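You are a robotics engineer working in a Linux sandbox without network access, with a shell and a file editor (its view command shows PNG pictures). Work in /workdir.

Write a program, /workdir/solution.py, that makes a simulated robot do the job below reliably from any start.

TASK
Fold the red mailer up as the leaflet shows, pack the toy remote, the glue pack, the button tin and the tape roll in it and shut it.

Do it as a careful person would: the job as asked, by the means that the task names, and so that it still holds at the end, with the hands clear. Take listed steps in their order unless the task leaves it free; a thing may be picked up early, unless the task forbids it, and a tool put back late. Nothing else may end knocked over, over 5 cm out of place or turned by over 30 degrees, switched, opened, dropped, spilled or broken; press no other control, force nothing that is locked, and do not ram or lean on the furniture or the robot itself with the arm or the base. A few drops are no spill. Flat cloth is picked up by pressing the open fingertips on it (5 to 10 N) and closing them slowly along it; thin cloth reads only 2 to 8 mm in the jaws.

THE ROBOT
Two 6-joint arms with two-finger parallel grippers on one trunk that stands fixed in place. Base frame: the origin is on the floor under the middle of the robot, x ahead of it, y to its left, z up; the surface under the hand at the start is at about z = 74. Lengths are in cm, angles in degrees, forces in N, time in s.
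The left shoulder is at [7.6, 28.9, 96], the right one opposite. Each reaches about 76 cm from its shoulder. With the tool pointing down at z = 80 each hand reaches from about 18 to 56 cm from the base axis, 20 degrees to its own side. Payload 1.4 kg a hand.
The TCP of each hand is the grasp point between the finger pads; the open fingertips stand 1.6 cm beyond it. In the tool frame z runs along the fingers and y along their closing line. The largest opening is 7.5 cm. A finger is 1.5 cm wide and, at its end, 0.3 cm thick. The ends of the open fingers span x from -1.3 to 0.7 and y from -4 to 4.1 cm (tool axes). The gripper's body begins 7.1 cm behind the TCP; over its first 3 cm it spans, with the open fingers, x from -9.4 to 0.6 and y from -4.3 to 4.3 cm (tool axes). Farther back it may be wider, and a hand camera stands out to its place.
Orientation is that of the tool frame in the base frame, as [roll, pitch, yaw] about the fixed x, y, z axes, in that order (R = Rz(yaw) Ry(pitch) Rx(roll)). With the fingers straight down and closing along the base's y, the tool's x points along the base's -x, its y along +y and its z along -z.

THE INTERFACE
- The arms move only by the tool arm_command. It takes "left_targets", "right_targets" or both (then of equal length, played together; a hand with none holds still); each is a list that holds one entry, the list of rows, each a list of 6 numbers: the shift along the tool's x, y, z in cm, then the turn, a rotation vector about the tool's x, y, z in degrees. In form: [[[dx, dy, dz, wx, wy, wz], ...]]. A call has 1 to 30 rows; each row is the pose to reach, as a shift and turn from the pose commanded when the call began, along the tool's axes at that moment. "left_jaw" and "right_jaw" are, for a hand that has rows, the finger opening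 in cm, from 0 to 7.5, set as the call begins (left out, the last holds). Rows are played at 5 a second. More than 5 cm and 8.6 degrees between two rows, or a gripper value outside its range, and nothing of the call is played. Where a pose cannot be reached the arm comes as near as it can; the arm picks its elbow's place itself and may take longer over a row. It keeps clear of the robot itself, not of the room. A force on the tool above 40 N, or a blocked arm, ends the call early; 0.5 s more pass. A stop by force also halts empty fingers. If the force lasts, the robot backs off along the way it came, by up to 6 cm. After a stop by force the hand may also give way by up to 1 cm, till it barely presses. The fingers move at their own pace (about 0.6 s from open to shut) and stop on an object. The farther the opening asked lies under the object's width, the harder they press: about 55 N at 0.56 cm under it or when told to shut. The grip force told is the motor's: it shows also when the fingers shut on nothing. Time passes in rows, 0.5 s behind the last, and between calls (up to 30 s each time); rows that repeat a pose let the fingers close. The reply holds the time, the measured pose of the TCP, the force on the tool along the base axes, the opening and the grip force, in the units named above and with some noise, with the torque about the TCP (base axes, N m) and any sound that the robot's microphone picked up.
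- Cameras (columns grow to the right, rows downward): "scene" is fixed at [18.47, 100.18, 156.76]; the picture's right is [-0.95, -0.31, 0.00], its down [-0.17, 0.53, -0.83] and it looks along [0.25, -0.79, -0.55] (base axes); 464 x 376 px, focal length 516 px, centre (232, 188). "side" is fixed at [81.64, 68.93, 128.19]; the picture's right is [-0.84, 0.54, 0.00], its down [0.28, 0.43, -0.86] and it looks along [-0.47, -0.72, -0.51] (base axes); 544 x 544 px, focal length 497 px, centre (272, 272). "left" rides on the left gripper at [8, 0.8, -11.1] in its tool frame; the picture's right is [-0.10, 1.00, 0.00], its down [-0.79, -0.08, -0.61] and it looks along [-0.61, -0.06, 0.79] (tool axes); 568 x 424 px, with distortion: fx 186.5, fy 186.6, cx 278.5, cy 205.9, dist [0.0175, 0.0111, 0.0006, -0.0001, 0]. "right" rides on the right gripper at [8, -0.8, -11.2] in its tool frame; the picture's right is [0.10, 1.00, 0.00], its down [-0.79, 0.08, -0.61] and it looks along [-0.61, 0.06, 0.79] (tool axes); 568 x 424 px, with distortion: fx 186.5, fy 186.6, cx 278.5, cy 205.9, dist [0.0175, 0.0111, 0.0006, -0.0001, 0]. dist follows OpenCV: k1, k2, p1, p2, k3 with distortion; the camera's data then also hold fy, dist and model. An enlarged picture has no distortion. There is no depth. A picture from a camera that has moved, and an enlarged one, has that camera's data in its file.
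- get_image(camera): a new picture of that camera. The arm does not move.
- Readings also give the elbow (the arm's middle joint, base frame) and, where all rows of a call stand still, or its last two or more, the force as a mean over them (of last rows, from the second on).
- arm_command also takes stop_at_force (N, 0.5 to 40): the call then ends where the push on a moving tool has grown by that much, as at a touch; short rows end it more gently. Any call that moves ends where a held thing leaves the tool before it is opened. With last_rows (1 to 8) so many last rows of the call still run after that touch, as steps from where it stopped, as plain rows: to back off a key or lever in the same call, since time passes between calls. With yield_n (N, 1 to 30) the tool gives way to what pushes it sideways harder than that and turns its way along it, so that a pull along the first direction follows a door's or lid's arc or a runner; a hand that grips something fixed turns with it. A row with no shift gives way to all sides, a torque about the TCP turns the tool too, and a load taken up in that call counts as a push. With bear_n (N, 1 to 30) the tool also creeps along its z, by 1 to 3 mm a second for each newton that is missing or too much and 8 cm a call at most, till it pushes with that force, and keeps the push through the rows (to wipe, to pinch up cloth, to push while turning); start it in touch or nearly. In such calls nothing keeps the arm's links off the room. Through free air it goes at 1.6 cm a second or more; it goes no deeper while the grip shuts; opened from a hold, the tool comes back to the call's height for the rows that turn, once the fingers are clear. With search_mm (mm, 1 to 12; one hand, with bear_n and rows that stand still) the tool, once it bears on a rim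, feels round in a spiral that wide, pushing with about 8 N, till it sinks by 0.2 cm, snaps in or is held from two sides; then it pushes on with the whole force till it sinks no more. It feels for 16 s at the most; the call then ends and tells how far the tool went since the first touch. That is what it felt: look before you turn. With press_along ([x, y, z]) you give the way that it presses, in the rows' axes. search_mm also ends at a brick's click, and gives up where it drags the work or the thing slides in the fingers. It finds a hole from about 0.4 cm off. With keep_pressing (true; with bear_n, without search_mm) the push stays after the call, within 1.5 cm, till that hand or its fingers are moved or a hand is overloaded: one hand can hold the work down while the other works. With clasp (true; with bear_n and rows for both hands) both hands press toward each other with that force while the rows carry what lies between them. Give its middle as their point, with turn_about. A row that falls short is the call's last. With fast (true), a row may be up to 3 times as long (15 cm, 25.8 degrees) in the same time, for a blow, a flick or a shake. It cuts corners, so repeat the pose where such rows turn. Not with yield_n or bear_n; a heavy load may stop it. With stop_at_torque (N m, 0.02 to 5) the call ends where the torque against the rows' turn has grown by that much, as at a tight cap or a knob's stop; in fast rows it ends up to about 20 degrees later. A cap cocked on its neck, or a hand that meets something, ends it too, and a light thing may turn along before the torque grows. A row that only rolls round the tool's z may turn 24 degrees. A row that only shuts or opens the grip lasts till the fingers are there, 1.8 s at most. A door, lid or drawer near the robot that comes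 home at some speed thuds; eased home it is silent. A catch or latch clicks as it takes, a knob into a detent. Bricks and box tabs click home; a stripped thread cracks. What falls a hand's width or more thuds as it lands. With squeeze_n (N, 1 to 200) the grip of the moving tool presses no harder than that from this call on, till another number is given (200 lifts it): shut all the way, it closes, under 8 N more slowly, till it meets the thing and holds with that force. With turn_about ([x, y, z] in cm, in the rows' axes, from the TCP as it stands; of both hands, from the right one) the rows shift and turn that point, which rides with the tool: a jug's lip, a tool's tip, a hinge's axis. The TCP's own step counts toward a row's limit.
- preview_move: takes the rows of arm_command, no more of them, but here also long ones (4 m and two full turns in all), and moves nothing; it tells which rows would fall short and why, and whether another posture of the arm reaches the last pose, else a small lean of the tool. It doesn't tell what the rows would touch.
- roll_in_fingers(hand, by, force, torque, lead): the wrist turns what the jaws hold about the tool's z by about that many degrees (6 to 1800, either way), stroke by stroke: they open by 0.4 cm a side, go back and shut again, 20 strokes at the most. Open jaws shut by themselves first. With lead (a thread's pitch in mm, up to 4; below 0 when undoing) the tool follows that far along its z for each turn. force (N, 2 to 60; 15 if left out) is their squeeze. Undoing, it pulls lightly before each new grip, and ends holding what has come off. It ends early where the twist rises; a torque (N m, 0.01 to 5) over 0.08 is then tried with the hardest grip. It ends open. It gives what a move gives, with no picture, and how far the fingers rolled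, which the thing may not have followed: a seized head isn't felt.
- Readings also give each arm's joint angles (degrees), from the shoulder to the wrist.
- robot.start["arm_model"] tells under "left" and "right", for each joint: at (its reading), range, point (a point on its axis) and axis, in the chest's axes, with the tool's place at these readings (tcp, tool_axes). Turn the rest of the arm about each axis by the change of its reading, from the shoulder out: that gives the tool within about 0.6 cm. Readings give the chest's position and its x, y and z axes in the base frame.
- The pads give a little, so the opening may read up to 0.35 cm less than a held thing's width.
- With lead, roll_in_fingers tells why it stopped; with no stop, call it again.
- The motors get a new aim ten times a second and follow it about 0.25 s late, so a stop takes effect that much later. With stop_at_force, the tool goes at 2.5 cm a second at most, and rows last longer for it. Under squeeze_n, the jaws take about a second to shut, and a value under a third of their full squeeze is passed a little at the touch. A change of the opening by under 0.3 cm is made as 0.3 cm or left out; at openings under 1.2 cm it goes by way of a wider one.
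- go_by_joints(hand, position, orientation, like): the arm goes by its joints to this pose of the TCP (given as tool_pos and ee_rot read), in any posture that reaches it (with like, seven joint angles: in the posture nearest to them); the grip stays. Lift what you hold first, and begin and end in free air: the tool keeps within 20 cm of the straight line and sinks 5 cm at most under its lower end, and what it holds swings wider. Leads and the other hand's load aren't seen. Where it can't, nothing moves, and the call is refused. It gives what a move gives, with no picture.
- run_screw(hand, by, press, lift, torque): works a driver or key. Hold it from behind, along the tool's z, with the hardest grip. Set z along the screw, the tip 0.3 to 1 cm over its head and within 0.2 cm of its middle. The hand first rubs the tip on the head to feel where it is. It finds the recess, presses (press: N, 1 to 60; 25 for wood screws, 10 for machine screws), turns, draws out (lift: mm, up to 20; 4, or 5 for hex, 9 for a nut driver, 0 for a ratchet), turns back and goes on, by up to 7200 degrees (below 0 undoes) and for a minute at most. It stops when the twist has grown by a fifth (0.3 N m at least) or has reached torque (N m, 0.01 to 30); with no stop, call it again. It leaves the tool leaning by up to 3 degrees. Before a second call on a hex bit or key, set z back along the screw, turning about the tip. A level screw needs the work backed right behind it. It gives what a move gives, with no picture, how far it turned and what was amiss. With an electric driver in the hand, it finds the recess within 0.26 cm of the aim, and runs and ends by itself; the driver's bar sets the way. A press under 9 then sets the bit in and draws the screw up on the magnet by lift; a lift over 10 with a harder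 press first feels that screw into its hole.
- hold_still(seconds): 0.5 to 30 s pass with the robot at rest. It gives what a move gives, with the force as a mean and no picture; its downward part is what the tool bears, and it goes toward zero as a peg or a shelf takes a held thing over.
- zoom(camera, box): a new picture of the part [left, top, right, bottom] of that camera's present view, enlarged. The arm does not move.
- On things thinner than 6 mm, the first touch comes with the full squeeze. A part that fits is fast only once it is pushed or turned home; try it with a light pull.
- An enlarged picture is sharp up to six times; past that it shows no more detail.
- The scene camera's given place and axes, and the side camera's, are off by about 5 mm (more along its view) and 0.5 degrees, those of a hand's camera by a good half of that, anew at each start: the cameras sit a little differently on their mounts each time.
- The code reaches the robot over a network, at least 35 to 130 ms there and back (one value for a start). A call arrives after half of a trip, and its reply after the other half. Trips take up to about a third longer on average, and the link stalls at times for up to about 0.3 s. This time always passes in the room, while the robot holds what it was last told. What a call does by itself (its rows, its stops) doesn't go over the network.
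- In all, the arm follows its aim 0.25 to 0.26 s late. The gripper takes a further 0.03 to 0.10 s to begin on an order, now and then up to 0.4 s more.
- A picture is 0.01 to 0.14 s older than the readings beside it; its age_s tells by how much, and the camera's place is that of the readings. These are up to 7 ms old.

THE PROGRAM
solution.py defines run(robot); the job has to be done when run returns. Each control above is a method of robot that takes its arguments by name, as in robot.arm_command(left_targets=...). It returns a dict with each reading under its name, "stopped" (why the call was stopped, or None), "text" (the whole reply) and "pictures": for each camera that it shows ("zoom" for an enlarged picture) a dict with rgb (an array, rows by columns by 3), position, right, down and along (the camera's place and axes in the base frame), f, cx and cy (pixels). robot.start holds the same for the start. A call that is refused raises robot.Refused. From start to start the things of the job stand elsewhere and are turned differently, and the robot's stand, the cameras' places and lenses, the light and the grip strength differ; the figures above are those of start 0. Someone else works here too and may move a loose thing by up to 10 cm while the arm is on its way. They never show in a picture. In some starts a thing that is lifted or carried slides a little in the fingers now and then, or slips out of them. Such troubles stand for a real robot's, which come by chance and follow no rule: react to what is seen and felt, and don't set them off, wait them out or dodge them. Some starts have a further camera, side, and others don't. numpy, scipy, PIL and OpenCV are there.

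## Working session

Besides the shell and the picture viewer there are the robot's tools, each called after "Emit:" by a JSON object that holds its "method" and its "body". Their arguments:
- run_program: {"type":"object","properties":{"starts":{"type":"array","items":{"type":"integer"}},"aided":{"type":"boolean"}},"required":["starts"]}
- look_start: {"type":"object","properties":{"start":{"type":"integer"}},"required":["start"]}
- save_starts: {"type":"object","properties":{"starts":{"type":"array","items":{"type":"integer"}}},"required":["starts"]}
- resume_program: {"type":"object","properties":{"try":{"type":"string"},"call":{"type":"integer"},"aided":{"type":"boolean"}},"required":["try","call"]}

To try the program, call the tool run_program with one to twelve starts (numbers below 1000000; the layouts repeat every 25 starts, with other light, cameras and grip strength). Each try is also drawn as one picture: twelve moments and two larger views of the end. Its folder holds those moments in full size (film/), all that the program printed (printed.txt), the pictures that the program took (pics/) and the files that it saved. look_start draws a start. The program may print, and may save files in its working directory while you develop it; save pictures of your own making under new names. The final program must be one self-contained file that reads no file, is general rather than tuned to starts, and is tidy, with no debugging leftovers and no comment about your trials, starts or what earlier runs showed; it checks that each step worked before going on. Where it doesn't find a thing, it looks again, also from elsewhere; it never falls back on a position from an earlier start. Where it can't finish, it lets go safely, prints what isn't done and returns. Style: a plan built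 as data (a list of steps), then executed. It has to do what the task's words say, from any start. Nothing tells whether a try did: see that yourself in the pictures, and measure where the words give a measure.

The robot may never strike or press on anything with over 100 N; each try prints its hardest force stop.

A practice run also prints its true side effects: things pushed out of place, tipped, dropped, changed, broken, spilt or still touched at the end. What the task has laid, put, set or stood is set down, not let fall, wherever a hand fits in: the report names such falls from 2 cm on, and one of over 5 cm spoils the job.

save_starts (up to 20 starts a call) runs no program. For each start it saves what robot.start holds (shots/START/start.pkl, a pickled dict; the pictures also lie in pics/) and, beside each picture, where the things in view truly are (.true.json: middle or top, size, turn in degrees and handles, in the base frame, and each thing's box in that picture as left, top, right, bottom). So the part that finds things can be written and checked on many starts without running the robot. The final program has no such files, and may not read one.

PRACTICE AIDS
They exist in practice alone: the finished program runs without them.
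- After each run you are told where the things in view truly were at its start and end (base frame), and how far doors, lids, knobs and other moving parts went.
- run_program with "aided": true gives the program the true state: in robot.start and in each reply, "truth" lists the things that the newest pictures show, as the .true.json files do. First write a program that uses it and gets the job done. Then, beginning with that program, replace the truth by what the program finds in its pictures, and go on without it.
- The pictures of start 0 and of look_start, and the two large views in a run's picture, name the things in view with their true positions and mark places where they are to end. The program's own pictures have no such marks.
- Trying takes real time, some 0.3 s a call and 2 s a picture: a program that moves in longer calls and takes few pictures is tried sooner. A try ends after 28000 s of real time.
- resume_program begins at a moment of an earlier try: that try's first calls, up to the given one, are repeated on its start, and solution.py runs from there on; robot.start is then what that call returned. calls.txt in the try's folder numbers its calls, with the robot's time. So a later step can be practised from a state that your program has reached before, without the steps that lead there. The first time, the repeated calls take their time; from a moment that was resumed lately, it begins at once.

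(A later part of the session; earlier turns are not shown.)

```bash
cd /workdir; cat src/a_geo.py src/b_box.py src/c_arm.py; cat dev/dbg.py
```

```text
import cmath
import math
import re

import cv2
import numpy as np
from scipy.optimize import least_squares
from scipy.spatial.transform import Rotation

TABLE = 74.0
SIDES = ('left', 'right')
X, Y, Z = np.eye(3)


# ---------------------------------------------------------------- geometry

def unit(v):
    v = np.asarray(v, float)
    return v / math.sqrt(v @ v)


def sin(degrees):
    return math.sin(math.radians(degrees))


def cos(degrees):
    return math.cos(math.radians(degrees))


def wrap(degrees, period=360):
    return (degrees + period / 2) % period - period / 2


def rot(axis, degrees):
    return cv2.Rodrigues(unit(axis) * math.radians(degrees))[0]


def rotvec(R):
    return np.degrees(Rotation.from_matrix(R).as_rotvec())


def pose(p, R=None):
    T = np.eye(4)
    T[:3, 3] = p
    if R is not None:
        T[:3, :3] = R
    return T


def about(point, axis, degrees):
    """The turn about a line."""
    R = rot(axis, degrees)
    return pose(point - R @ point, R)


def nudge(x):
    """The pose of a shift and a rotation vector in degrees."""
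    return pose(x[:3], cv2.Rodrigues(np.radians(np.asarray(x[3:6], float)))[0])


def inv(T):
    return pose(-T[:3, :3].T @ T[:3, 3], T[:3, :3].T)


def at(T, p):
    return np.asarray(p, float) @ T[:3, :3].T + T[:3, 3]


def aim(z, x):
    """The orientation with this z axis and its x axis nearest to x."""
    z = unit(z)
    x = unit(np.asarray(x, float) - z * np.dot(z, x))
    return np.column_stack([x, np.cross(z, x), z])


def blend(A, B, s):
    turn = np.radians(rotvec(A[:3, :3].T @ B[:3, :3]))
    return pose(A[:3, 3] + s * (B[:3, 3] - A[:3, 3]), A[:3, :3] @ cv2.Rodrigues(s * turn)[0])


def gap(A, B):
    """Distance and angle between two poses."""
    cosine = (np.trace(A[:3, :3].T @ B[:3, :3]) - 1) / 2
    return np.linalg.norm(A[:3, 3] - B[:3, 3]), math.degrees(math.acos(min(1, max(-1, cosine))))


def squared(columns):
    """The rotation matrix nearest to three rounded axes."""
    u, _, v = np.linalg.svd(np.column_stack(columns))
    return u @ v


def on_table(x, y, yaw):
    return pose([x, y, TABLE], rot(Z, yaw))


def heading(T):
    return math.degrees(math.atan2(T[1, 0], T[0, 0]))


# ---------------------------------------------------------------- the mailer
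# Mailer frame: the origin lies under the middle of the floor, x points to the right side wall, y to the lid.

CARD = 0.3
# name: (parent, a point of the crease, the crease's axis, outline of the right half or of the right-hand flap)
MIDDLE_PANELS = {
    'floor': (None, None, None, [(10.8, -5.4), (10.8, 5.4)]),
    'front': ('floor', (0, -5.4), -X, [(0, -10.1), (0.55, -10.25), (0.92, -10.6), (1.06, -11.15), (10.5, -11.15), (10.5, -5.4)]),
    'back': ('floor', (0, 5.4), X, [(10.5, 5.4), (10.5, 11.2)]),
    'lid': ('back', (0, 11.2), X, [(9.68, 11.2), (9.68, 21.67)]),
    'tuck': ('lid', (0, 21.67), X, [(9.2, 21.67), (9.2, 24.7), (8.95, 25.7), (8.2, 26.48), (7.2, 26.75)]),
}
FLAPS = {
    'front ear': ('front', (10.5, 0), -Y, [(10.5, -5.55), (10.5, -11), (12.9, -10.8), (15.35, -9.4), (15.35, -5.95), (15.05, -5.55)]),
    'back ear': ('back', (10.5, 0), -Y, [(10.5, 11), (10.5, 5.55), (15.05, 5.55), (15.35, 5.95), (15.35, 9.4), (12.9, 10.8)]),
    'outer': ('floor', (10.8, 0), -Y, [(10.8, 5.5), (10.8, -5.5), (16.63, -5.5), (16.63, 5.5)]),
    'top': ('outer', (16.63, 0), -Y, [(16.63, 5.13), (16.63, -5.13), (17.3, -5.1), (17.3, 5.1)]),
    'inner': ('top', (17.3, 0), -Y, [(17.3, 5.1), (17.3, -5.1), (22.7, -4.8), (22.7, 4.8)]),
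    'wing': ('lid', (9.65, 0), -Y, [(9.68, 20.85), (9.68, 11.35), (10.6, 11.5), (11.6, 12.1), (12.6, 13.05), (13.6, 14.35),
                                   (14.5, 15.8), (14.5, 19.2)]),
}


def build_panels():
    """All panels as name: (parent, crease point, crease axis, anticlockwise outline), parents first."""
    panels = {}
    for name, (parent, point, axis, half) in MIDDLE_PANELS.items():
        outline = half + [(-u, v) for u, v in half[::-1] if u]
        panels[name] = (parent, point and np.array([*point, CARD / 2]), axis, np.array(outline, float))
    for side, s in (('left', -1), ('right', 1)):
        for name, (parent, point, axis, outline) in FLAPS.items():
            parent = parent if parent in MIDDLE_PANELS else f'{side} {parent}'
            panels[f'{side} {name}'] = (parent, np.array([s * point[0], 0, CARD / 2]), s * axis, np.array(outline)[::s] * (s, 1))
    return panels


PANELS = build_panels()


def panel_poses(place, angles):
    """For each panel the pose that carries it from the flat blank to where it is folded to."""
    poses = {}
    for name, (parent, point, axis, _) in PANELS.items():
        angle = angles.get(name, 0)
        poses[name] = place if parent is None else poses[parent] @ about(point, axis, angle) if angle else poses[parent]
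    return poses


# ---------------------------------------------------------------- the arms

JOINTS = [0, 1, 3, 4, 5, 6]
PLAY = np.array([0.39, 0.36, 0.25, 0.55, 0.6, 0.65])          # degrees that friction holds a free joint back by
DRAG = np.array([0.1, 0.11, 0.12, 0.3, 1.0, 0.7])             # and more for each N m that its motor gives
SAG = np.array([0, -0.015, -0.035, -0.1, -0.25, 0])           # degrees it trails by for each N m of the arm's weight
LEAD = np.array([0, 0, 0, 0.45, 0.45, 0.45])                  # rows by which a joint follows later than the shoulder
GIVE = np.degrees(1 / np.array([80, 80, 80, 10, 10, 10.]))     # degrees a joint gives for each N m
FLEX = 0.1 * GIVE                                             # the give that the readings do not show
FREE = np.zeros(6)                                            # a push is a force (N) and a moment (N cm)
TIP = np.array([0, 0, 1.6])                                   # between the fingertips, tool frame


def read_pose(reply, side):
    return pose(reply[side + '_tool_pos'], Rotation.from_euler('xyz', reply[side + '_ee_rot'], degrees=True).as_matrix())


class Linkage:
    """Forward and inverse kinematics of one arm, from the model that the robot gives."""

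    def __init__(self, start, side):
        model, chest = start['arm_model'][side], np.array(start['chest position'])
        self.q0 = np.array(model['at'])[JOINTS]
        self.range = np.array(model['range'])[JOINTS]
        self.point = np.array(model['point'])[JOINTS] + chest
        self.axis = np.array([unit(model['axis'][i]) for i in JOINTS])
        self.tool = pose(np.array(model['tcp']) + chest, squared(model['tool_axes']))
        wrist = self.point[5] + self.axis[5] * (self.axis[5] @ (self.point[4] - self.point[5]))
        self.wrist = at(inv(self.tool), wrist)
        self.roll = self.tool[:3, :3].T @ self.axis[5]
        self.normal = self.axis[1] * np.sign(self.axis[1] @ np.cross(Z, self.point[1] - self.point[0]))
        out = np.cross(self.normal, Z)
        self.azimuth = math.atan2(out[1], out[0])
        plane = [complex((p - self.point[0]) @ out, p[2]) for p in (*self.point[1:4], wrist)]
        self.shoulder, self.links = plane[0], np.diff(plane)
        self.hand = cmath.phase(complex(self.axis[5] @ out, self.axis[5][2]))
        self.swing = math.acos(self.axis[5] @ self.normal)
        self.signs = np.sign([self.axis[0][2], *(self.axis[1:4] @ self.normal), -np.cross(self.axis[4], self.axis[5]) @ self.normal])

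    def forward(self, q):
        """The tool's pose, and a point and the direction of each joint's axis."""
        R, shift, points, axes = np.eye(3), np.zeros(3), [], []
        for axis, point, angle in zip(self.axis, self.point, np.radians(q - self.q0)):
            points.append(R @ point + shift)
            axes.append(R @ axis)
            R = R @ cv2.Rodrigues(axis * angle)[0]
            shift = points[-1] - R @ point
        return pose(shift, R) @ self.tool, np.array(points), np.array(axes)

    def inverse(self, T):
        """Joint angles for a pose, and the margin (degrees) to the nearest limit, below zero if out of reach."""
        wrist, roll = at(T, self.wrist) - self.point[0] * (1, 1, 0), T[:3, :3] @ self.roll
        azimuth = math.atan2(wrist[1], wrist[0])
        c, s = math.cos(azimuth), math.sin(azimuth)
        pitch = self.hand - cmath.phase(complex(roll[0] * c + roll[1] * s, roll[2]))
        upper, fore, last = self.links
        span = complex(wrist[0] * c + wrist[1] * s, wrist[2]) - last * cmath.exp(-1j * pitch) - self.shoulder
        cosine = (abs(span) ** 2 - abs(upper) ** 2 - abs(fore) ** 2) / (2 * abs(upper) * abs(fore))
        elbow = cmath.phase(fore / upper) + math.acos(min(0.985, max(-1, cosine)))
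        lift = cmath.phase((upper + fore * cmath.exp(-1j * elbow)) / span)
        swing = math.acos(min(1, max(-1, roll[1] * c - roll[0] * s))) - self.swing
        turns = np.array([azimuth - self.azimuth, lift, elbow, pitch - lift - elbow, swing])
        R = cv2.Rodrigues(Z * turns[0])[0] @ cv2.Rodrigues(self.normal * pitch)[0]
        R = R @ cv2.Rodrigues(self.axis[4] * self.signs[4] * swing)[0]
        rest = R.T @ T[:3, :3] @ self.tool[:3, :3].T
        spin = math.atan2(np.array([rest[2, 1] - rest[1, 2], rest[0, 2] - rest[2, 0], rest[1, 0] - rest[0, 1]]) @ self.axis[5],
                          np.trace(rest) - 1)
        q = wrap(self.q0 + np.degrees(np.append(turns * self.signs, spin)))
        return q, min(np.min(q - self.range[:, 0]), np.min(self.range[:, 1] - q), 100 * (0.985 - cosine))


def joint_torques(points, axes, where, force):
    """Torque (N m) on each joint from a force at a place."""
    arm = where - points
    return (axes[:, 0] * (arm[:, 1] * force[2] - arm[:, 2] * force[1]) + axes[:, 1] * (arm[:, 2] * force[0] - arm[:, 0] * force[2])
            + axes[:, 2] * (arm[:, 0] * force[1] - arm[:, 1] * force[0])) / 100


def weight_torques(T, points, axes):
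    """Torque on each joint from the arm's own weight."""
    masses = (((points[1] + points[2]) / 2, 1.2, 1), ((points[2] + points[3]) / 2, 0.9, 2), (points[4], 0.8, 3),
              (at(T, [-4.4, 0, -9]), 0.7, 5))
    return sum(joint_torques(points, axes, centre, -9.8 * mass * Z) * (np.arange(6) <= last) for centre, mass, last in masses)


class Arm(Linkage):
    """One arm: its readings, what it was last told, and how its true pose departs from the readings."""

    def __init__(self, start, side):
        super().__init__(start, side)
        self.side, self.sign = side, 1 if side == 'right' else -1
        self.errors = np.zeros(24)                            # joint offsets, joint flex, camera mount, arm mount
        self.read_in(start)
        self.told, self.goal, self.planned = self.read.copy(), self.read.copy(), self.q.copy()
        self.heading, self.play, self.push, self.jaw, self.contact = np.zeros(6), 2 * PLAY, FREE, self.width, TIP

    def read_in(self, reply):
        self.q = np.array(reply[self.side + '_joint angles'])[JOINTS]
        self.read = read_pose(reply, self.side)
        self.force, self.moment = np.array(reply[self.side + '_force']), np.array(reply[self.side + '_moment'])
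        self.width = reply[self.side + '_gripper_width']

    def true_pose(self, q, errors, load=0):
        """Where the tool is at these joint readings, under a load given as joint torques."""
        bent = q + errors[:6] + errors[6:12] * weight_torques(*self.forward(q)) + FLEX * load
        middle = pose([42, 0, TABLE])
        return middle @ nudge(errors[18:]) @ inv(middle) @ self.forward(bent)[0]

    def load(self):
        """Torque on each joint from what the tool touches, as far as it exceeds the joint's friction."""
        lag = self.inverse(self.read)[0] - self.inverse(self.told)[0]
        return (lag - np.clip(lag, -self.play, self.play)) / GIVE

    def pressing(self):
        """The force with which the fingertips push, reckoned from how far the joints lag."""
        T, points, axes = self.forward(self.q)
        lag = self.inverse(self.told)[0] - self.inverse(self.read)[0] - self.play * self.heading
        lever = np.cross(axes, at(T, self.contact) - points) / 100 * (GIVE / self.play)[:, None]
        return np.linalg.lstsq(lever, lag / self.play, rcond=None)[0]

    def now(self):
        return self.true_pose(self.q, self.errors, self.load()) @ inv(self.forward(self.q)[0]) @ self.read

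    def solve(self, goal, push=FREE):
        """Joint readings at which the tool is truly at goal while it pushes, the torques of that push, and the margin."""
        q, margin = self.inverse(goal)
        for _ in range(2):
            T, points, axes = self.forward(q)
            torques = joint_torques(points, axes, at(T, self.contact), push[:3]) + axes @ push[3:] / 100
            q, margin = self.inverse(T @ inv(self.true_pose(q, self.errors, -torques)) @ goal)
        return q, torques, margin

    def orders(self, aims):
        """The poses to tell for a run of aims, with the slow wrist joints led ahead."""
        aimed, q = np.array(aims).transpose(1, 0, 2)
        aimed = aimed + LEAD * np.diff(q, axis=0, append=q[-1:])
        return [self.forward(row)[0] for row in np.clip(aimed, self.range[:, 0] + 2.5, self.range[:, 1] - 2.5)]


class Rig:
    """Moves the arms to true poses, making up for friction, sag and the give of the joints."""

    def __init__(self, robot):
        self.robot = robot
        self.arms = {side: Arm(robot.start, side) for side in SIDES}
        self.slips = 0

    def call(self, name, **arguments):
        reply = getattr(self.robot, name)(**arguments)
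        if 'left_tool_pos' in reply:
            for arm in self.arms.values():
                arm.read_in(reply)
        return reply

    def wait(self, seconds):
        self.call('hold_still', seconds=seconds)

    def move(self, paths, jaws=None, step=3.0, turn=7.0, hold=0, **options):
        """Plays paths {side: [pose or (pose, push)]} together and eases into their ends; tells whether all rows were played."""
        legs = {}
        for side, path in paths.items():
            arm, path = self.arms[side], path if isinstance(path, list) else [path]
            legs[side] = [(arm.goal, arm.push)] + [p if isinstance(p, tuple) else (p, FREE) for p in path]
            if not arm.push.any():
                arm.planned = arm.q
        count = max(map(len, legs.values()))
        legs = {side: path + path[-1:] * (count - len(path)) for side, path in legs.items()}
        rows = {side: [] for side in paths}
        for i in range(count - 1):
            sizes = np.array([(*gap(path[i][0], path[i + 1][0]), np.linalg.norm((path[i][1] - path[i + 1][1])[:3]))
                              for path in legs.values()])
            parts = max(1, math.ceil((sizes / (step, turn, 5)).max() - 1e-6))
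            shares = list(np.arange(1, parts + 1) / parts)
            if i == count - 2 and (sizes[:, :2] / parts > (0.7, 2.5)).any():
                shares[-1:] = 1 - 0.4 / parts, 1 - 0.1 / parts, 1
            for side, path in legs.items():
                (A, a), (B, b) = path[i:i + 2]
                rows[side] += [self.row(self.arms[side], blend(A, B, s), a + s * (b - a)) for s in shares]
        for side, width in (jaws or {}).items():
            self.arms[side].jaw = options[side + '_jaw'] = float(width)
        return self.play({side: self.arms[side].orders(aims + aims[-1:] * hold) for side, aims in rows.items()}, options)

    def row(self, arm, goal, push):
        """The joint readings to aim at so that the arm comes to goal and pushes there, and those it will then have."""
        q, torques, arm.margin = arm.solve(goal, push)
        arm.heading = np.clip(arm.heading + (q - arm.planned) / 0.15, -1, 1)
        weight = weight_torques(*arm.forward(q))
        arm.goal, arm.push, arm.planned, arm.play = goal, push, q, PLAY + DRAG * abs(torques - weight)
        return q + GIVE * torques + arm.play * arm.heading + SAG * weight, q

    def play(self, poses, options):
        rows = {side: [self.arms[side].told] for side in poses}
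        for targets in zip(*poses.values()):
            sizes = [gap(done[-1], target) for done, target in zip(rows.values(), targets)]
            parts = max(1, math.ceil((np.array(sizes) / (4.8, 8.4)).max()))
            for done, target in zip(rows.values(), targets):
                done += [blend(done[-1], target, s) for s in np.arange(1, parts + 1) / parts]
        count = len(next(iter(rows.values())))
        for first in range(1, count, 30):
            arguments = dict(options)
            for side, path in rows.items():
                arm = self.arms[side]
                shifts = [inv(arm.told) @ T for T in path[first:first + 30]]
                arguments[side + '_targets'] = [[[*D[:3, 3].tolist(), *rotvec(D[:3, :3]).tolist()] for D in shifts]]
                arm.told = path[first:first + 30][-1]
            reply = self.call('arm_command', **arguments)
            if reply['stopped'] and 'left the tool' in reply['text']:
                self.slips += 1
                row = min(first + int(re.search(r'row (\d+)', reply['text'])[1]) - 1, count - 1)
                rest = {side: rows[side][row:] if side in rows else [arm.told] * (count - row) for side, arm in self.arms.items()}
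                for arm in self.arms.values():
                    arm.told = arm.read.copy()
                return self.play(rest, options)
            halted = [side for side in SIDES if reply['stopped'] or any(key.startswith(side + ' hand out of') for key in reply)]
            for arm in map(self.arms.get, halted):
                arm.told, arm.goal, arm.planned, arm.push = arm.read.copy(), arm.now(), arm.q.copy(), FREE
            if halted:
                return False
        return True

import pickle, os
from PIL import Image
np.set_printoptions(precision=2, suppress=True, linewidth=200)
def campose(c): return pose(c['position'], squared([c['right'], c['down'], c['along']]))
def proj(c, T, P):
    q = at(inv(T), P); return np.stack([c['cx'] + c['f'] * q[..., 0] / q[..., 2], c['cy'] + c['f'] * q[..., 1] / q[..., 2]], -1)
TNAME = {'front wall': 'front', 'back wall': 'back', 'lid': 'lid', 'tuck flap': 'tuck'}
for _s in SIDES:
    for _a, _b in (('front ear', 'front ear'), ('back ear', 'back ear'), ('outer wall', 'outer'), ('wall top', 'top'), ('inner wall', 'inner'), ('lid wing', 'wing')): TNAME[_s + ' ' + _a] = _s + ' ' + _b
SHORT = lambda n: ''.join(w[0] for w in n.split()).upper() if ' ' in n else n
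class Dev(Rig):
    slips = 0
    def __init__(s, robot, start=None):
        s.robot = robot; st = start or robot.start
        s.arms = {side: Arm(st, side) for side in SIDES}; s.calls = 0; s.log = []; s.ang = {}; s.states = {}
        s.fixed = {k: {a: b for a, b in c.items() if a != 'rgb'} for k, c in st['pictures'].items() if k in ('scene', 'side')}
    def call(s, name, **kw):
        r = Rig.call(s, name, **kw); s.calls += 1
        if 'left_tool_pos' in r:
            for line in r['text'].split('\n'):
                key = line.split(':')[0]
                if not (key.startswith(('left_', 'right_', 'chest')) or key == 't' or 'joints allow' in key or 'stops so far' in key or not key): print('  !! call', s.calls, line[:170])
            if 'out of reach' in r['text']: raise SystemError('short row')
            s.log.append({k: dict(told=a.told.copy(), q=a.q, F=a.force, m=a.moment, head=a.heading.copy()) for k, a in s.arms.items()})
        return r
    def row(s, arm, goal, push):
        T = Rig.row(s, arm, goal, push)
        if arm.margin < 0: print('  IK', arm.side, 'margin %.0f' % arm.margin, arm.planned.round(0))
        return T
    def go(s, left=None, right=None, left_jaw=None, right_jaw=None, **kw):
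        return s.move({k: v for k, v in (('left', left), ('right', right)) if v is not None}, {k: v for k, v in (('left', left_jaw), ('right', right_jaw)) if v is not None}, **kw)
    def snap(s, name, p=(0, 0, 4), size=50, cam='side', M=None):
        p = at(s.M, p); c = s.fixed[cam]; T = campose(c); u, v = proj(c, T, p); h = size * c['f'] / at(inv(T), p)[2] / 2
        W, H = 2 * c['cx'], 2 * c['cy']
        r = s.call('zoom', camera=cam, box=[int(max(0, u - h)), int(max(0, v - h * H / W)), int(min(W, u + h)), int(min(H, v + h * H / W))])
        Image.fromarray(r['pictures']['zoom']['rgb']).save('s%03d_%s.png' % (s.calls, name)); s.tell(r, name); return r
    def tell(s, r, name=''):
        if 'DRY' in globals(): s.ang = {k: (83 if name in ('free', 'grasp') else 20) if k == 'front' else 45 for k in PANELS}
        t = r.get('truth') or []; m = [x for x in t if x['name'] == 'red mailer']; s.things = {x['name']: x for x in t}
        seen = {TNAME[x['name'][11:]]: x['now'] for x in t if 'now' in x}; s.ang.update(seen)
        if m: s.seenM = on_table(*m[0]['centre'][:2], m[0]['yaw'])
        print('  [%d %s]' % (s.calls, name), ' '.join('%s=%.0f' % (SHORT(k), seen[k]) for k in PANELS if abs(seen.get(k, 0)) >= 0.5), *[(*x['centre'], x['yaw'], x['tilt']) for x in m])
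    def sync(s): s.M = s.seenM
    def where(s, *sides, tip=TIP):
        for k in sides:
            a = s.arms[k]; M = s.M
            print('   %s tip' % k[0], at(inv(M) @ a.now(), tip), 'goal', at(inv(M) @ a.goal, tip), 'P', (M[:3, :3].T @ a.pressing()).round(1), 'w', a.width, 'lag', (a.inverse(a.told)[0] - a.q).round(1), 'F', (M[:3, :3].T @ a.force).round(1))
    def T(s, p, z, x, tip=TIP, push=None):
        R = aim(z, x); T = s.M @ pose(np.array(p, float) - R @ np.array(tip), R)
        return T if push is None else (T, s.M[:3, :3] @ np.array(push, float))
    def mark(s, name):
        s.wait(0.5); robot = s.robot; s.robot = None; pickle.dump({**s.__dict__, "arms": {k: a.__dict__ for k, a in s.arms.items()}}, open("state_%s.pkl" % name, "wb")); s.robot = robot; print('== mark', name, 'call', s.calls)
def begin(robot):
    G = Dev(robot); G.tell(robot.start); G.sync()
    for k, a in G.arms.items():
        a.errors = pickle.load(open('/workdir/runs/006_start9/x_%s.pkl' % k, 'rb')); a.goal = a.now()
    return G
def resume(robot, path):
    G = Dev.__new__(Dev); G.__dict__.update(pickle.load(open(path, 'rb'))); G.robot = robot
    for k, d in list(G.arms.items()): G.arms[k] = Arm.__new__(Arm); G.arms[k].__dict__.update({'contact': TIP, 'play': 2 * PLAY, **d})
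    for a in G.arms.values(): a.push = np.r_[a.push, 0, 0, 0][:6]
    return G
def hand(M, side, point, spin=0, tilt=0, pitch=0, tip=TIP, push=None, moment=(0, 0, 0)):
    """Written for the right hand, mirrored for the left."""
    m = np.array([1 if side == 'right' else -1, 1, 1])
    Q = rot(X, pitch) @ rot(Y, tilt) @ rot(Z, spin)
    R = aim(Q @ -Z * m, Q @ -Y * m)
    T = M @ pose(np.array(point, float) * m - R @ (np.array(tip, float) * (1, m[0], 1)), R)
    return T if push is None else (T, np.r_[M[:3, :3] @ (np.array(push, float) * m), M[:3, :3] @ (np.array(moment, float) * m * m[0])])
def peek(G, cam, name, p, size=12):
    a = G.arms[cam]; s = 1 if cam == 'left' else -1
    C = a.now() @ pose([8, 0.8 * s, -11.15], squared([[-0.1 * s, 1, 0], [-0.79, -0.08 * s, -0.61], [-0.61, -0.06 * s, 0.79]]))
    q = at(inv(C) @ G.M, p); u, v = 278.5 + 186.5 * q[0] / q[2], 206 + 186.5 * q[1] / q[2]; h = size * 186.5 / q[2] / 2
    r = G.call('zoom', camera=cam, box=[int(max(0, u - h)), int(max(0, v - h * .75)), int(min(568, u + h)), int(min(424, v + h * .75))])
    Image.fromarray(r['pictures']['zoom']['rgb']).save('s%03d_%s.png' % (G.calls, name)); G.tell(r, name); return r
```

```bash
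cd /workdir; cat tools/pr.sh; cat dev/dry.py; cat dev/model.py; cat dev/q.py; tools/pr.sh 066_start9; ls runs/066_start9; cat runs/066_start9/calls.txt | tail -30
```

```text
#!/bin/bash
# compact print of a run's log
sed -e 's/L[BF]E=\(89\|9[0-1]\) //g; s/R[BF]E=\(89\|9[0-1]\) //g; s/[LR]O=90 //g; s/[LR]T=8[0-3] //g; s/[LR]I=9[7-9] //g; s/ F \[.*//; s/, 74.1,/,/' /workdir/runs/$1/printed.txt | cut -c1-200
exec(open('/workdir/dev/base.py').read()); exec(open('/workdir/dev/model.py').read())
class Fake:
    class Refused(Exception): pass
    def __init__(s, n):
        s.start = shot(n); s.K = {k: Linkage(s.start, k) for k in SIDES}; s.G = None
        s.T = {k: read_pose(s.start, k) for k in s.K}; s.jaw = {k: 7.5 for k in s.K}; s.t = 0; s.n = 0; s.held = 0
    def reply(s):
        r = dict(stopped=None, text='t: 0', t=s.t, pictures={}, truth=[])
        for k in s.K:
            q = s.K[k].inverse(s.T[k])[0]; F = s.K[k].forward(q)[0]; r[k + '_tool_pos'] = F[:3, 3]; r[k + '_ee_rot'] = Rotation.from_matrix(F[:3, :3]).as_euler('xyz', degrees=True)
            r[k + '_joint angles'] = np.insert(q, 2, 0); r[k + '_force'] = [0, 0, 0]; r[k + '_moment'] = [0, 0, 0]; r[k + '_gripper_width'] = s.jaw[k] or s.held; r[k + '_finger_force'] = 0
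        return r
    def arm_command(s, **kw):
        s.n += 1; s.held = {25: 3.7, 200: 0}.get(kw.get('squeeze_n'), s.held); T0 = dict(s.T); N = max(len(kw[k + '_targets'][0]) for k in s.K if k + '_targets' in kw); worst = (9,); body = (9,)
        for i in range(N):
            for k in s.K:
                if k + '_targets' in kw: s.T[k] = T0[k] @ nudge(kw[k + '_targets'][0][i]); s.jaw[k] = kw.get(k + '_jaw', s.jaw[k])
            if i % 3 == 0 or i == N - 1:
                S = {k: parts(s.K[k], s.T[k], s.jaw[k])[0] for k in s.K}; LK = ('motor', 'j4', 'fore', 'upper')
                C = {k: [np.vstack([P[::1 if l else 3] for n, P in S[k].items() if (n in LK) == l]) for l in (False, True)] for k in S}
                for l1 in (0, 1):
                    tree = cKDTree(C['left'][l1])
                    for l2 in (0, 1): worst = min(worst, (tree.query(C['right'][l2], distance_upper_bound=9)[0].min() - (0, 0.7, 1.7)[l1 + l2], i, ('hands', 'hand-link', 'links')[l1 + l2]))
                for k in S:
                    P = np.vstack([S[k][n] for n in S[k] if n not in ('upper', 'fore')])
                    body = min(body, (np.maximum(P[:, 0] - 16.5, P[:, 2] - 85.8).min(), k, i), (np.maximum(np.hypot(S[k]['cam'][:, 0] - 6, abs(S[k]['cam'][:, 1]) - 30) - 5.5, S[k]['cam'][:, 2] - 100).min(), k, i))
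        if body[0] < 0.7: print('  BODY call', s.n, '%.1f %s row %d' % body)
        if worst[0] < float(os.environ.get("GAP", 2)): print('  ARMS call', s.n, 'gap %.1f row %d %s' % worst)
        return s.reply()
    def hold_still(s, **kw): s.n += 1; return s.reply()
    def zoom(s, **kw): s.n += 1; return dict(pictures={'zoom': {'rgb': np.zeros((8, 8, 3), np.uint8)}}, truth=[])
    def get_image(s, camera): s.n += 1; return dict(pictures={camera: s.start['pictures'][camera]}, truth=[])
if __name__ == '__main__':
    os.makedirs('/tmp/dry', exist_ok=True); os.chdir('/tmp/dry')
    g = {'DRY': True}; exec(open('/workdir/solution.py').read(), g); F = Fake(int(sys.argv[1]))
    old = g['resume']; moved = len(sys.argv) > 2
    def res(robot, path):
        G = old(robot, path); F.n = G.calls
        for k, a in G.arms.items(): F.T[k] = a.told.copy(); F.jaw[k] = a.jaw
        if moved: G.M = on_table(*map(float, sys.argv[2:5]))
        return G
    if len(sys.argv) > 2: g['Dev'].sync = lambda s: setattr(s, 'M', on_table(*map(float, sys.argv[2:5])) if s.calls else s.seenM)
    row = g['Dev'].row; low = {}
    def checked(s, arm, goal, push):
        pp = parts(F.K[arm.side], goal, arm.jaw)[0]; tip = at(goal, TIP)
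        for n, P in pp.items():
            z = P[(P - tip) @ goal[:3, 2] < -3][:, 2]
            if len(z) and z.min() < TABLE + 1 and low.get((F.n, n), 99) > z.min() + 0.5: low[F.n, n] = z.min(); print('  TABLE call', F.n + 1, arm.side, n, '%.1f' % (z.min() - TABLE))
        shape = s.__dict__.get('shape')
        if shape:
            poses = panel_poses(s.M, shape); load = s.__dict__.get('carry', {}).get(arm.side)
            if load is not None: pp['load'] = at(goal, load)
            for n, P in pp.items():
                if n == 'upper': continue
                for pn, d in panel_dist(P, poses).items():
                    if d < float(os.environ.get('BOX', 0.8)) and d < low.get((F.n, n, pn), 9) - 0.3 and pn not in s.__dict__.get('touch', ()): low[F.n, n, pn] = d; print('  BOX call', F.n + 1, arm.side, n, pn, '%.1f' % d, 'tip', at(inv(s.M), tip).round(1))
        return row(s, arm, goal, push)
    g['Dev'].row = checked
    g['resume'] = res; g['run'](F)
# dev only: clearance model and viewer
from scipy.spatial import cKDTree
from PIL import Image
def _box(x0,x1,y0,y1,z0,z1,s=0.8):
    g=[np.linspace(a,b,max(2,int(abs(b-a)/s)+1)) for a,b in ((x0,x1),(y0,y1),(z0,z1))]
    P=np.stack(np.meshgrid(*g,indexing='ij'),-1); m=np.ones(P.shape[:3],bool); m[1:-1,1:-1,1:-1]=False; return P[m]
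def _cyl(a,b,r,s=1.2):
    a,b=np.array(a,float),np.array(b,float); d=unit(b-a); e=unit(np.cross(d,[.3,.5,.81])); f=np.cross(d,e)
    t=np.linspace(0,1,max(2,int(np.linalg.norm(b-a)/s)+1)); an=np.linspace(0,2*np.pi,max(6,int(6.28*r/s)),endpoint=False)
    ring=np.outer(np.cos(an),e)+np.outer(np.sin(an),f)
    return np.vstack([(a+np.outer(t,b-a))[:,None]+r*ring[None]][0].reshape(-1,3).tolist()+[*(a+r*.5*ring),*(b+r*.5*ring),a,b])
_F=[]
for t in np.arange(0,7.31,0.3):
    xl=np.interp(t,[0,0.4,3.7,5.2,6.1,7.3],[-0.7,-1.1,-4.0,-6.2,-9.3,-9.3]); xr=np.interp(t,[0,7.3],[0.6,1.0]); th=np.interp(t,[0,2,3,5,6,7.3],[0.27,0.55,0.8,1.6,2.2,2.3])
    for x in np.linspace(xl,xr,max(3,int((xr-xl)/0.4)+1)): _F+=[(x,0,1.6-t),(x,th,1.6-t)]
_F=np.array(_F); _B=_box(-9.2,0.8,-4.4,4.4,-5.8,-8.2); _W=np.vstack([_cyl((-4.4,0,-8),(-4.4,0,-19.7),2.9),_box(-9.3,-7,-1.4,1.4,-8,-10.8)])
_C=np.vstack([_box(7.3,10,-1.9,1.9,-10.6,-13.4),_cyl((-1.5,0,-12.8),(7.5,0,-12),0.5)])
def parts(K,T,jaw):
    q,m=K.inverse(T); F,p,a=K.forward(q); W=at(F,K.wrist); o=-a[4]*np.sign(a[4]@(W-p[4]))
    return {'f+':at(F,_F+[0,jaw/2,0]),'f-':at(F,_F*[1,-1,1]-[0,jaw/2,0]),'body':at(F,_B),'wrist':at(F,_W),'cam':at(F,_C),
      'motor':_cyl(W+3*o,W+8.8*o,3.0),'j4':_cyl(p[3]-3.5*a[3],p[3]+3.5*a[3],3.2),'fore':_cyl(p[3],p[2],3.6,1.6),'upper':_cyl(p[1],p[2],4.2,2.5)},q,m
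def panel_dist(P,poses):
    out={}
    for n,T in poses.items():
        q=at(inv(T),P); o=PANELS[n][3]; lo,hi=o.min(0),o.max(0)
        near=(np.abs(q[:,2]-.15)<3)&(q[:,0]>lo[0]-3)&(q[:,0]<hi[0]+3)&(q[:,1]>lo[1]-3)&(q[:,1]<hi[1]+3)
        if not near.any(): continue
        q=q[near]; h=cv2.convexHull(o.astype(np.float32))[:,0].astype(float); e=np.roll(h,-1,0)-h; nn=np.stack([e[:,1],-e[:,0]],1)/np.linalg.norm(e,axis=1)[:,None]
        d=np.maximum(0,((q[:,None,:2]-h[None])*nn[None]).sum(-1).max(1)); out[n]=float(np.hypot(d,np.maximum(0,np.abs(q[:,2]-.15)-.15)).min())
    return out
def clear(KS,hands,M,ang,lim=1.0):
    S={k:parts(KS[k],*v) for k,v in hands.items()}; poses=panel_poses(M,ang); msg=[]
    for k,(pp,q,m) in S.items():
        if m<4: msg.append('%s LIMIT %.0f %s'%(k[0],m,q.round(0)))
        for n,P in pp.items():
            if n in('upper','elbow'): continue
            if n[0]!='f' or n=='fore':
                if P[:,2].min()<TABLE+1.2: msg.append('%s.%s/table %.1f'%(k[0],n,P[:,2].min()-TABLE))
            for pn,d in panel_dist(P,poses).items():
                if d<lim: msg.append('%s.%s/%s %.1f'%(k[0],n,pn.replace('right ','R').replace('left ','L'),d))
    if len(S)==2:
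        best=min((cKDTree(P).query(Q)[0].min(),a,b) for a,P in S['left'][0].items() for b,Q in S['right'][0].items())
        if best[0]<5: msg.append('ARMS %.1f %s-%s'%best)
    return msg,S
def draw(S,M,ang,view,size=330,scale=6.,mid=(0,0,9)):
    az,el=view; d=M[:3,:3]@np.array([sin(az)*cos(el),-cos(az)*cos(el),sin(el)]); r=M[:3,:3]@np.array([cos(az),sin(az),0]); u=np.cross(d,r); c=at(M,mid)
    px=lambda P: (np.stack([(P-c)@r,-(P-c)@u],1)*scale+size/2).astype(np.int32)
    im=np.full((size,size,3),255,np.uint8); items=[]
    for n,T in panel_poses(M,ang).items():
        P=at(T,np.c_[PANELS[n][3],np.full(len(PANELS[n][3]),.15)]); items.append(((P.mean(0)-c)@d-(30 if n=='floor' and el>5 else 0),px(P),(230,90,90)))
    for k,(pp,q,m) in S.items():
        for n,P in pp.items(): items.append(((P.mean(0)-c)@d,cv2.convexHull(px(P))[:,0],(90,170,90) if k=='left' else (90,120,220)))
    for _,P,col in sorted(items,key=lambda t:t[0]):
        o=im.copy(); cv2.fillPoly(o,[P],col); im=cv2.addWeighted(o,.55,im,.45,0); cv2.polylines(im,[P],True,(0,0,0),1,cv2.LINE_AA)
    return im
def sheet(cases,KS,M,views=((0,0),(90,0),(0,89)),out='/tmp/a.png',cols=2,**kw):
    ims=[]
    for name,hands,ang in cases:
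        msg,S=clear(KS,hands,M,ang); print(name,'|',' ; '.join(msg),'|',*[s[1].round(0) for s in S.values()])
        im=np.hstack([draw(S,M,ang,v,**kw) for v in views]); cv2.putText(im,name,(4,14),0,.5,(0,0,0),1); ims.append(im)
    while len(ims)%cols: ims.append(ims[0]*0)
    Image.fromarray(np.vstack([np.hstack(ims[i:i+cols]) for i in range(0,len(ims),cols)])).save(out)
exec(open('/workdir/dev/base.py').read()); exec(open('/workdir/dev/model.py').read())
_d=open('/workdir/dev/dbg.py').read(); exec(_d[_d.index('def hand('):_d.index('def peek(')])
_o=open('/workdir/dev/ops.py').read(); I4=np.eye(4); exec(_o[_o.index('def spot('):_o.index('def attach(')])
KS={k:Linkage(shot(9),k) for k in SIDES}
import itertools
def cloud(k,T,jaw):
    pp,q,m=parts(KS[k],T,jaw); return np.vstack([P[::2] for P in pp.values()]),m
def armgap(A,B): return min(cKDTree(a).query(b,distance_upper_bound=12)[0].min() for a in A for b in B)
AR={k:Arm(shot(9),k) for k in SIDES}; LK=('motor','j4','fore','upper')
def told(k,goal,contact=TIP):
    a=AR[k]; a.contact=np.array(contact,float); T,push=goal if isinstance(goal,tuple) else (goal,FREE)
    q,tq,m=a.solve(T,push); return a.forward(q+GIVE*tq)[0]
def clouds(k,T,jaw):
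    pp,q,m=parts(KS[k],T,jaw); return [np.vstack([P[::1 if l else 3] for n,P in pp.items() if (n in LK)==l]) for l in (False,True)],m
def room(A,B): return min(cKDTree(a[l1]).query(b[l2],distance_upper_bound=12)[0].min()-(0,.7,1.7)[l1+l2] for a in A for b in B for l1 in (0,1) for l2 in (0,1))
  [314 caged] front=90 back=91 lid=23 tuck=110 LW=102 RW=100 (39.6, 2.7, -81.0, 0)
   r tip [ 0.94 -0.32 12.36] goal [ 0.95  0.29 12.32] P [-0.   0.9 -2.2] w 5.33 lag [ 0.3  2.   1.  -1.3  0.2  0.3]
  [316 squeezed] front=90 back=91 lid=30 tuck=116 LW=102 RW=100 (39.7, 2.8, -80.0, 0)
   r tip [ 1.04 -0.11 12.41] goal [ 0.95  0.23 12.01] P [-0.6  1.  -3.2] w 3.46 lag [-0.3  2.  -0.3 -0.2 -0.2 -0.4]
   lid 31.093608530618717 3.46
  !! call 317 stopped in row 14 (right hand): the held thing left the tool; the commanded pose is now the measured one
  [319 carried] front=90 back=91 lid=80 tuck=98 LW=102 RW=100 (41.6, 3.3, -79.0, 0)
   r tip [ 0.86 -3.13  7.43] goal [ 1.04 -2.95  7.52] P [ 0.4  0.1 -1.7] w 0.0 lag [ 0.3  1.5  1.   0.9  0.7 -0.2]
Traceback (most recent call last):
  File "solution.py", line 688, in run
    close_lid(G, 'right'); G.mark('shut'); G.move({'right': [H(G, 'right', (0, -4, 22), 90, 26, 15), park(G, 'right', 20)]}); G.wait(10); G.snap('end', size=30); peek(G, 'right', 'end', (0, 0, 6), 30)
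    ~~~~~~~~~^^^^^^^^^^^^
  File "solution.py", line 622, in close_lid
    G.move({side: [W(l, 2) for l in np.linspace(l0, end, 6)]}, step=0.8, hold=1); see('carried'); need(a.width > w - 0.8, 'no wedge')
                                                                                                  ~~~~^^^^^^^^^^^^^^^^^^^^^^^^^^^^^^^
  File "solution.py", line 471, in need
    if not ok and 'DRY' not in globals(): raise SystemError(what)
                                          ^^^^^^^^^^^^^^^^^^^^^^^
SystemError: no wedge
calls.txt
film
film.png
pics
printed.txt
s314_caged.png
s316_squeezed.png
s319_carried.png
solution.py
290 512.1 s zoom
291 513.7 s arm_command
292 513.8 s zoom
293 517.4 s arm_command
294 517.4 s zoom
295 520.0 s arm_command
296 520.0 s zoom
297 522.0 s arm_command
298 522.1 s zoom
299 528.8 s hold_still
300 531.4 s arm_command
301 531.5 s zoom
302 533.0 s arm_command
303 534.8 s arm_command
304 534.9 s zoom
305 537.6 s arm_command
306 538.6 s arm_command
307 540.8 s arm_command
308 544.5 s arm_command
309 544.6 s zoom
310 545.8 s hold_still
311 547.6 s arm_command
312 550.0 s arm_command
313 554.2 s arm_command
314 554.2 s zoom
315 556.0 s arm_command
316 556.1 s zoom
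317 559.9 s arm_command
318 560.7 s arm_command
319 560.8 s zoom
```

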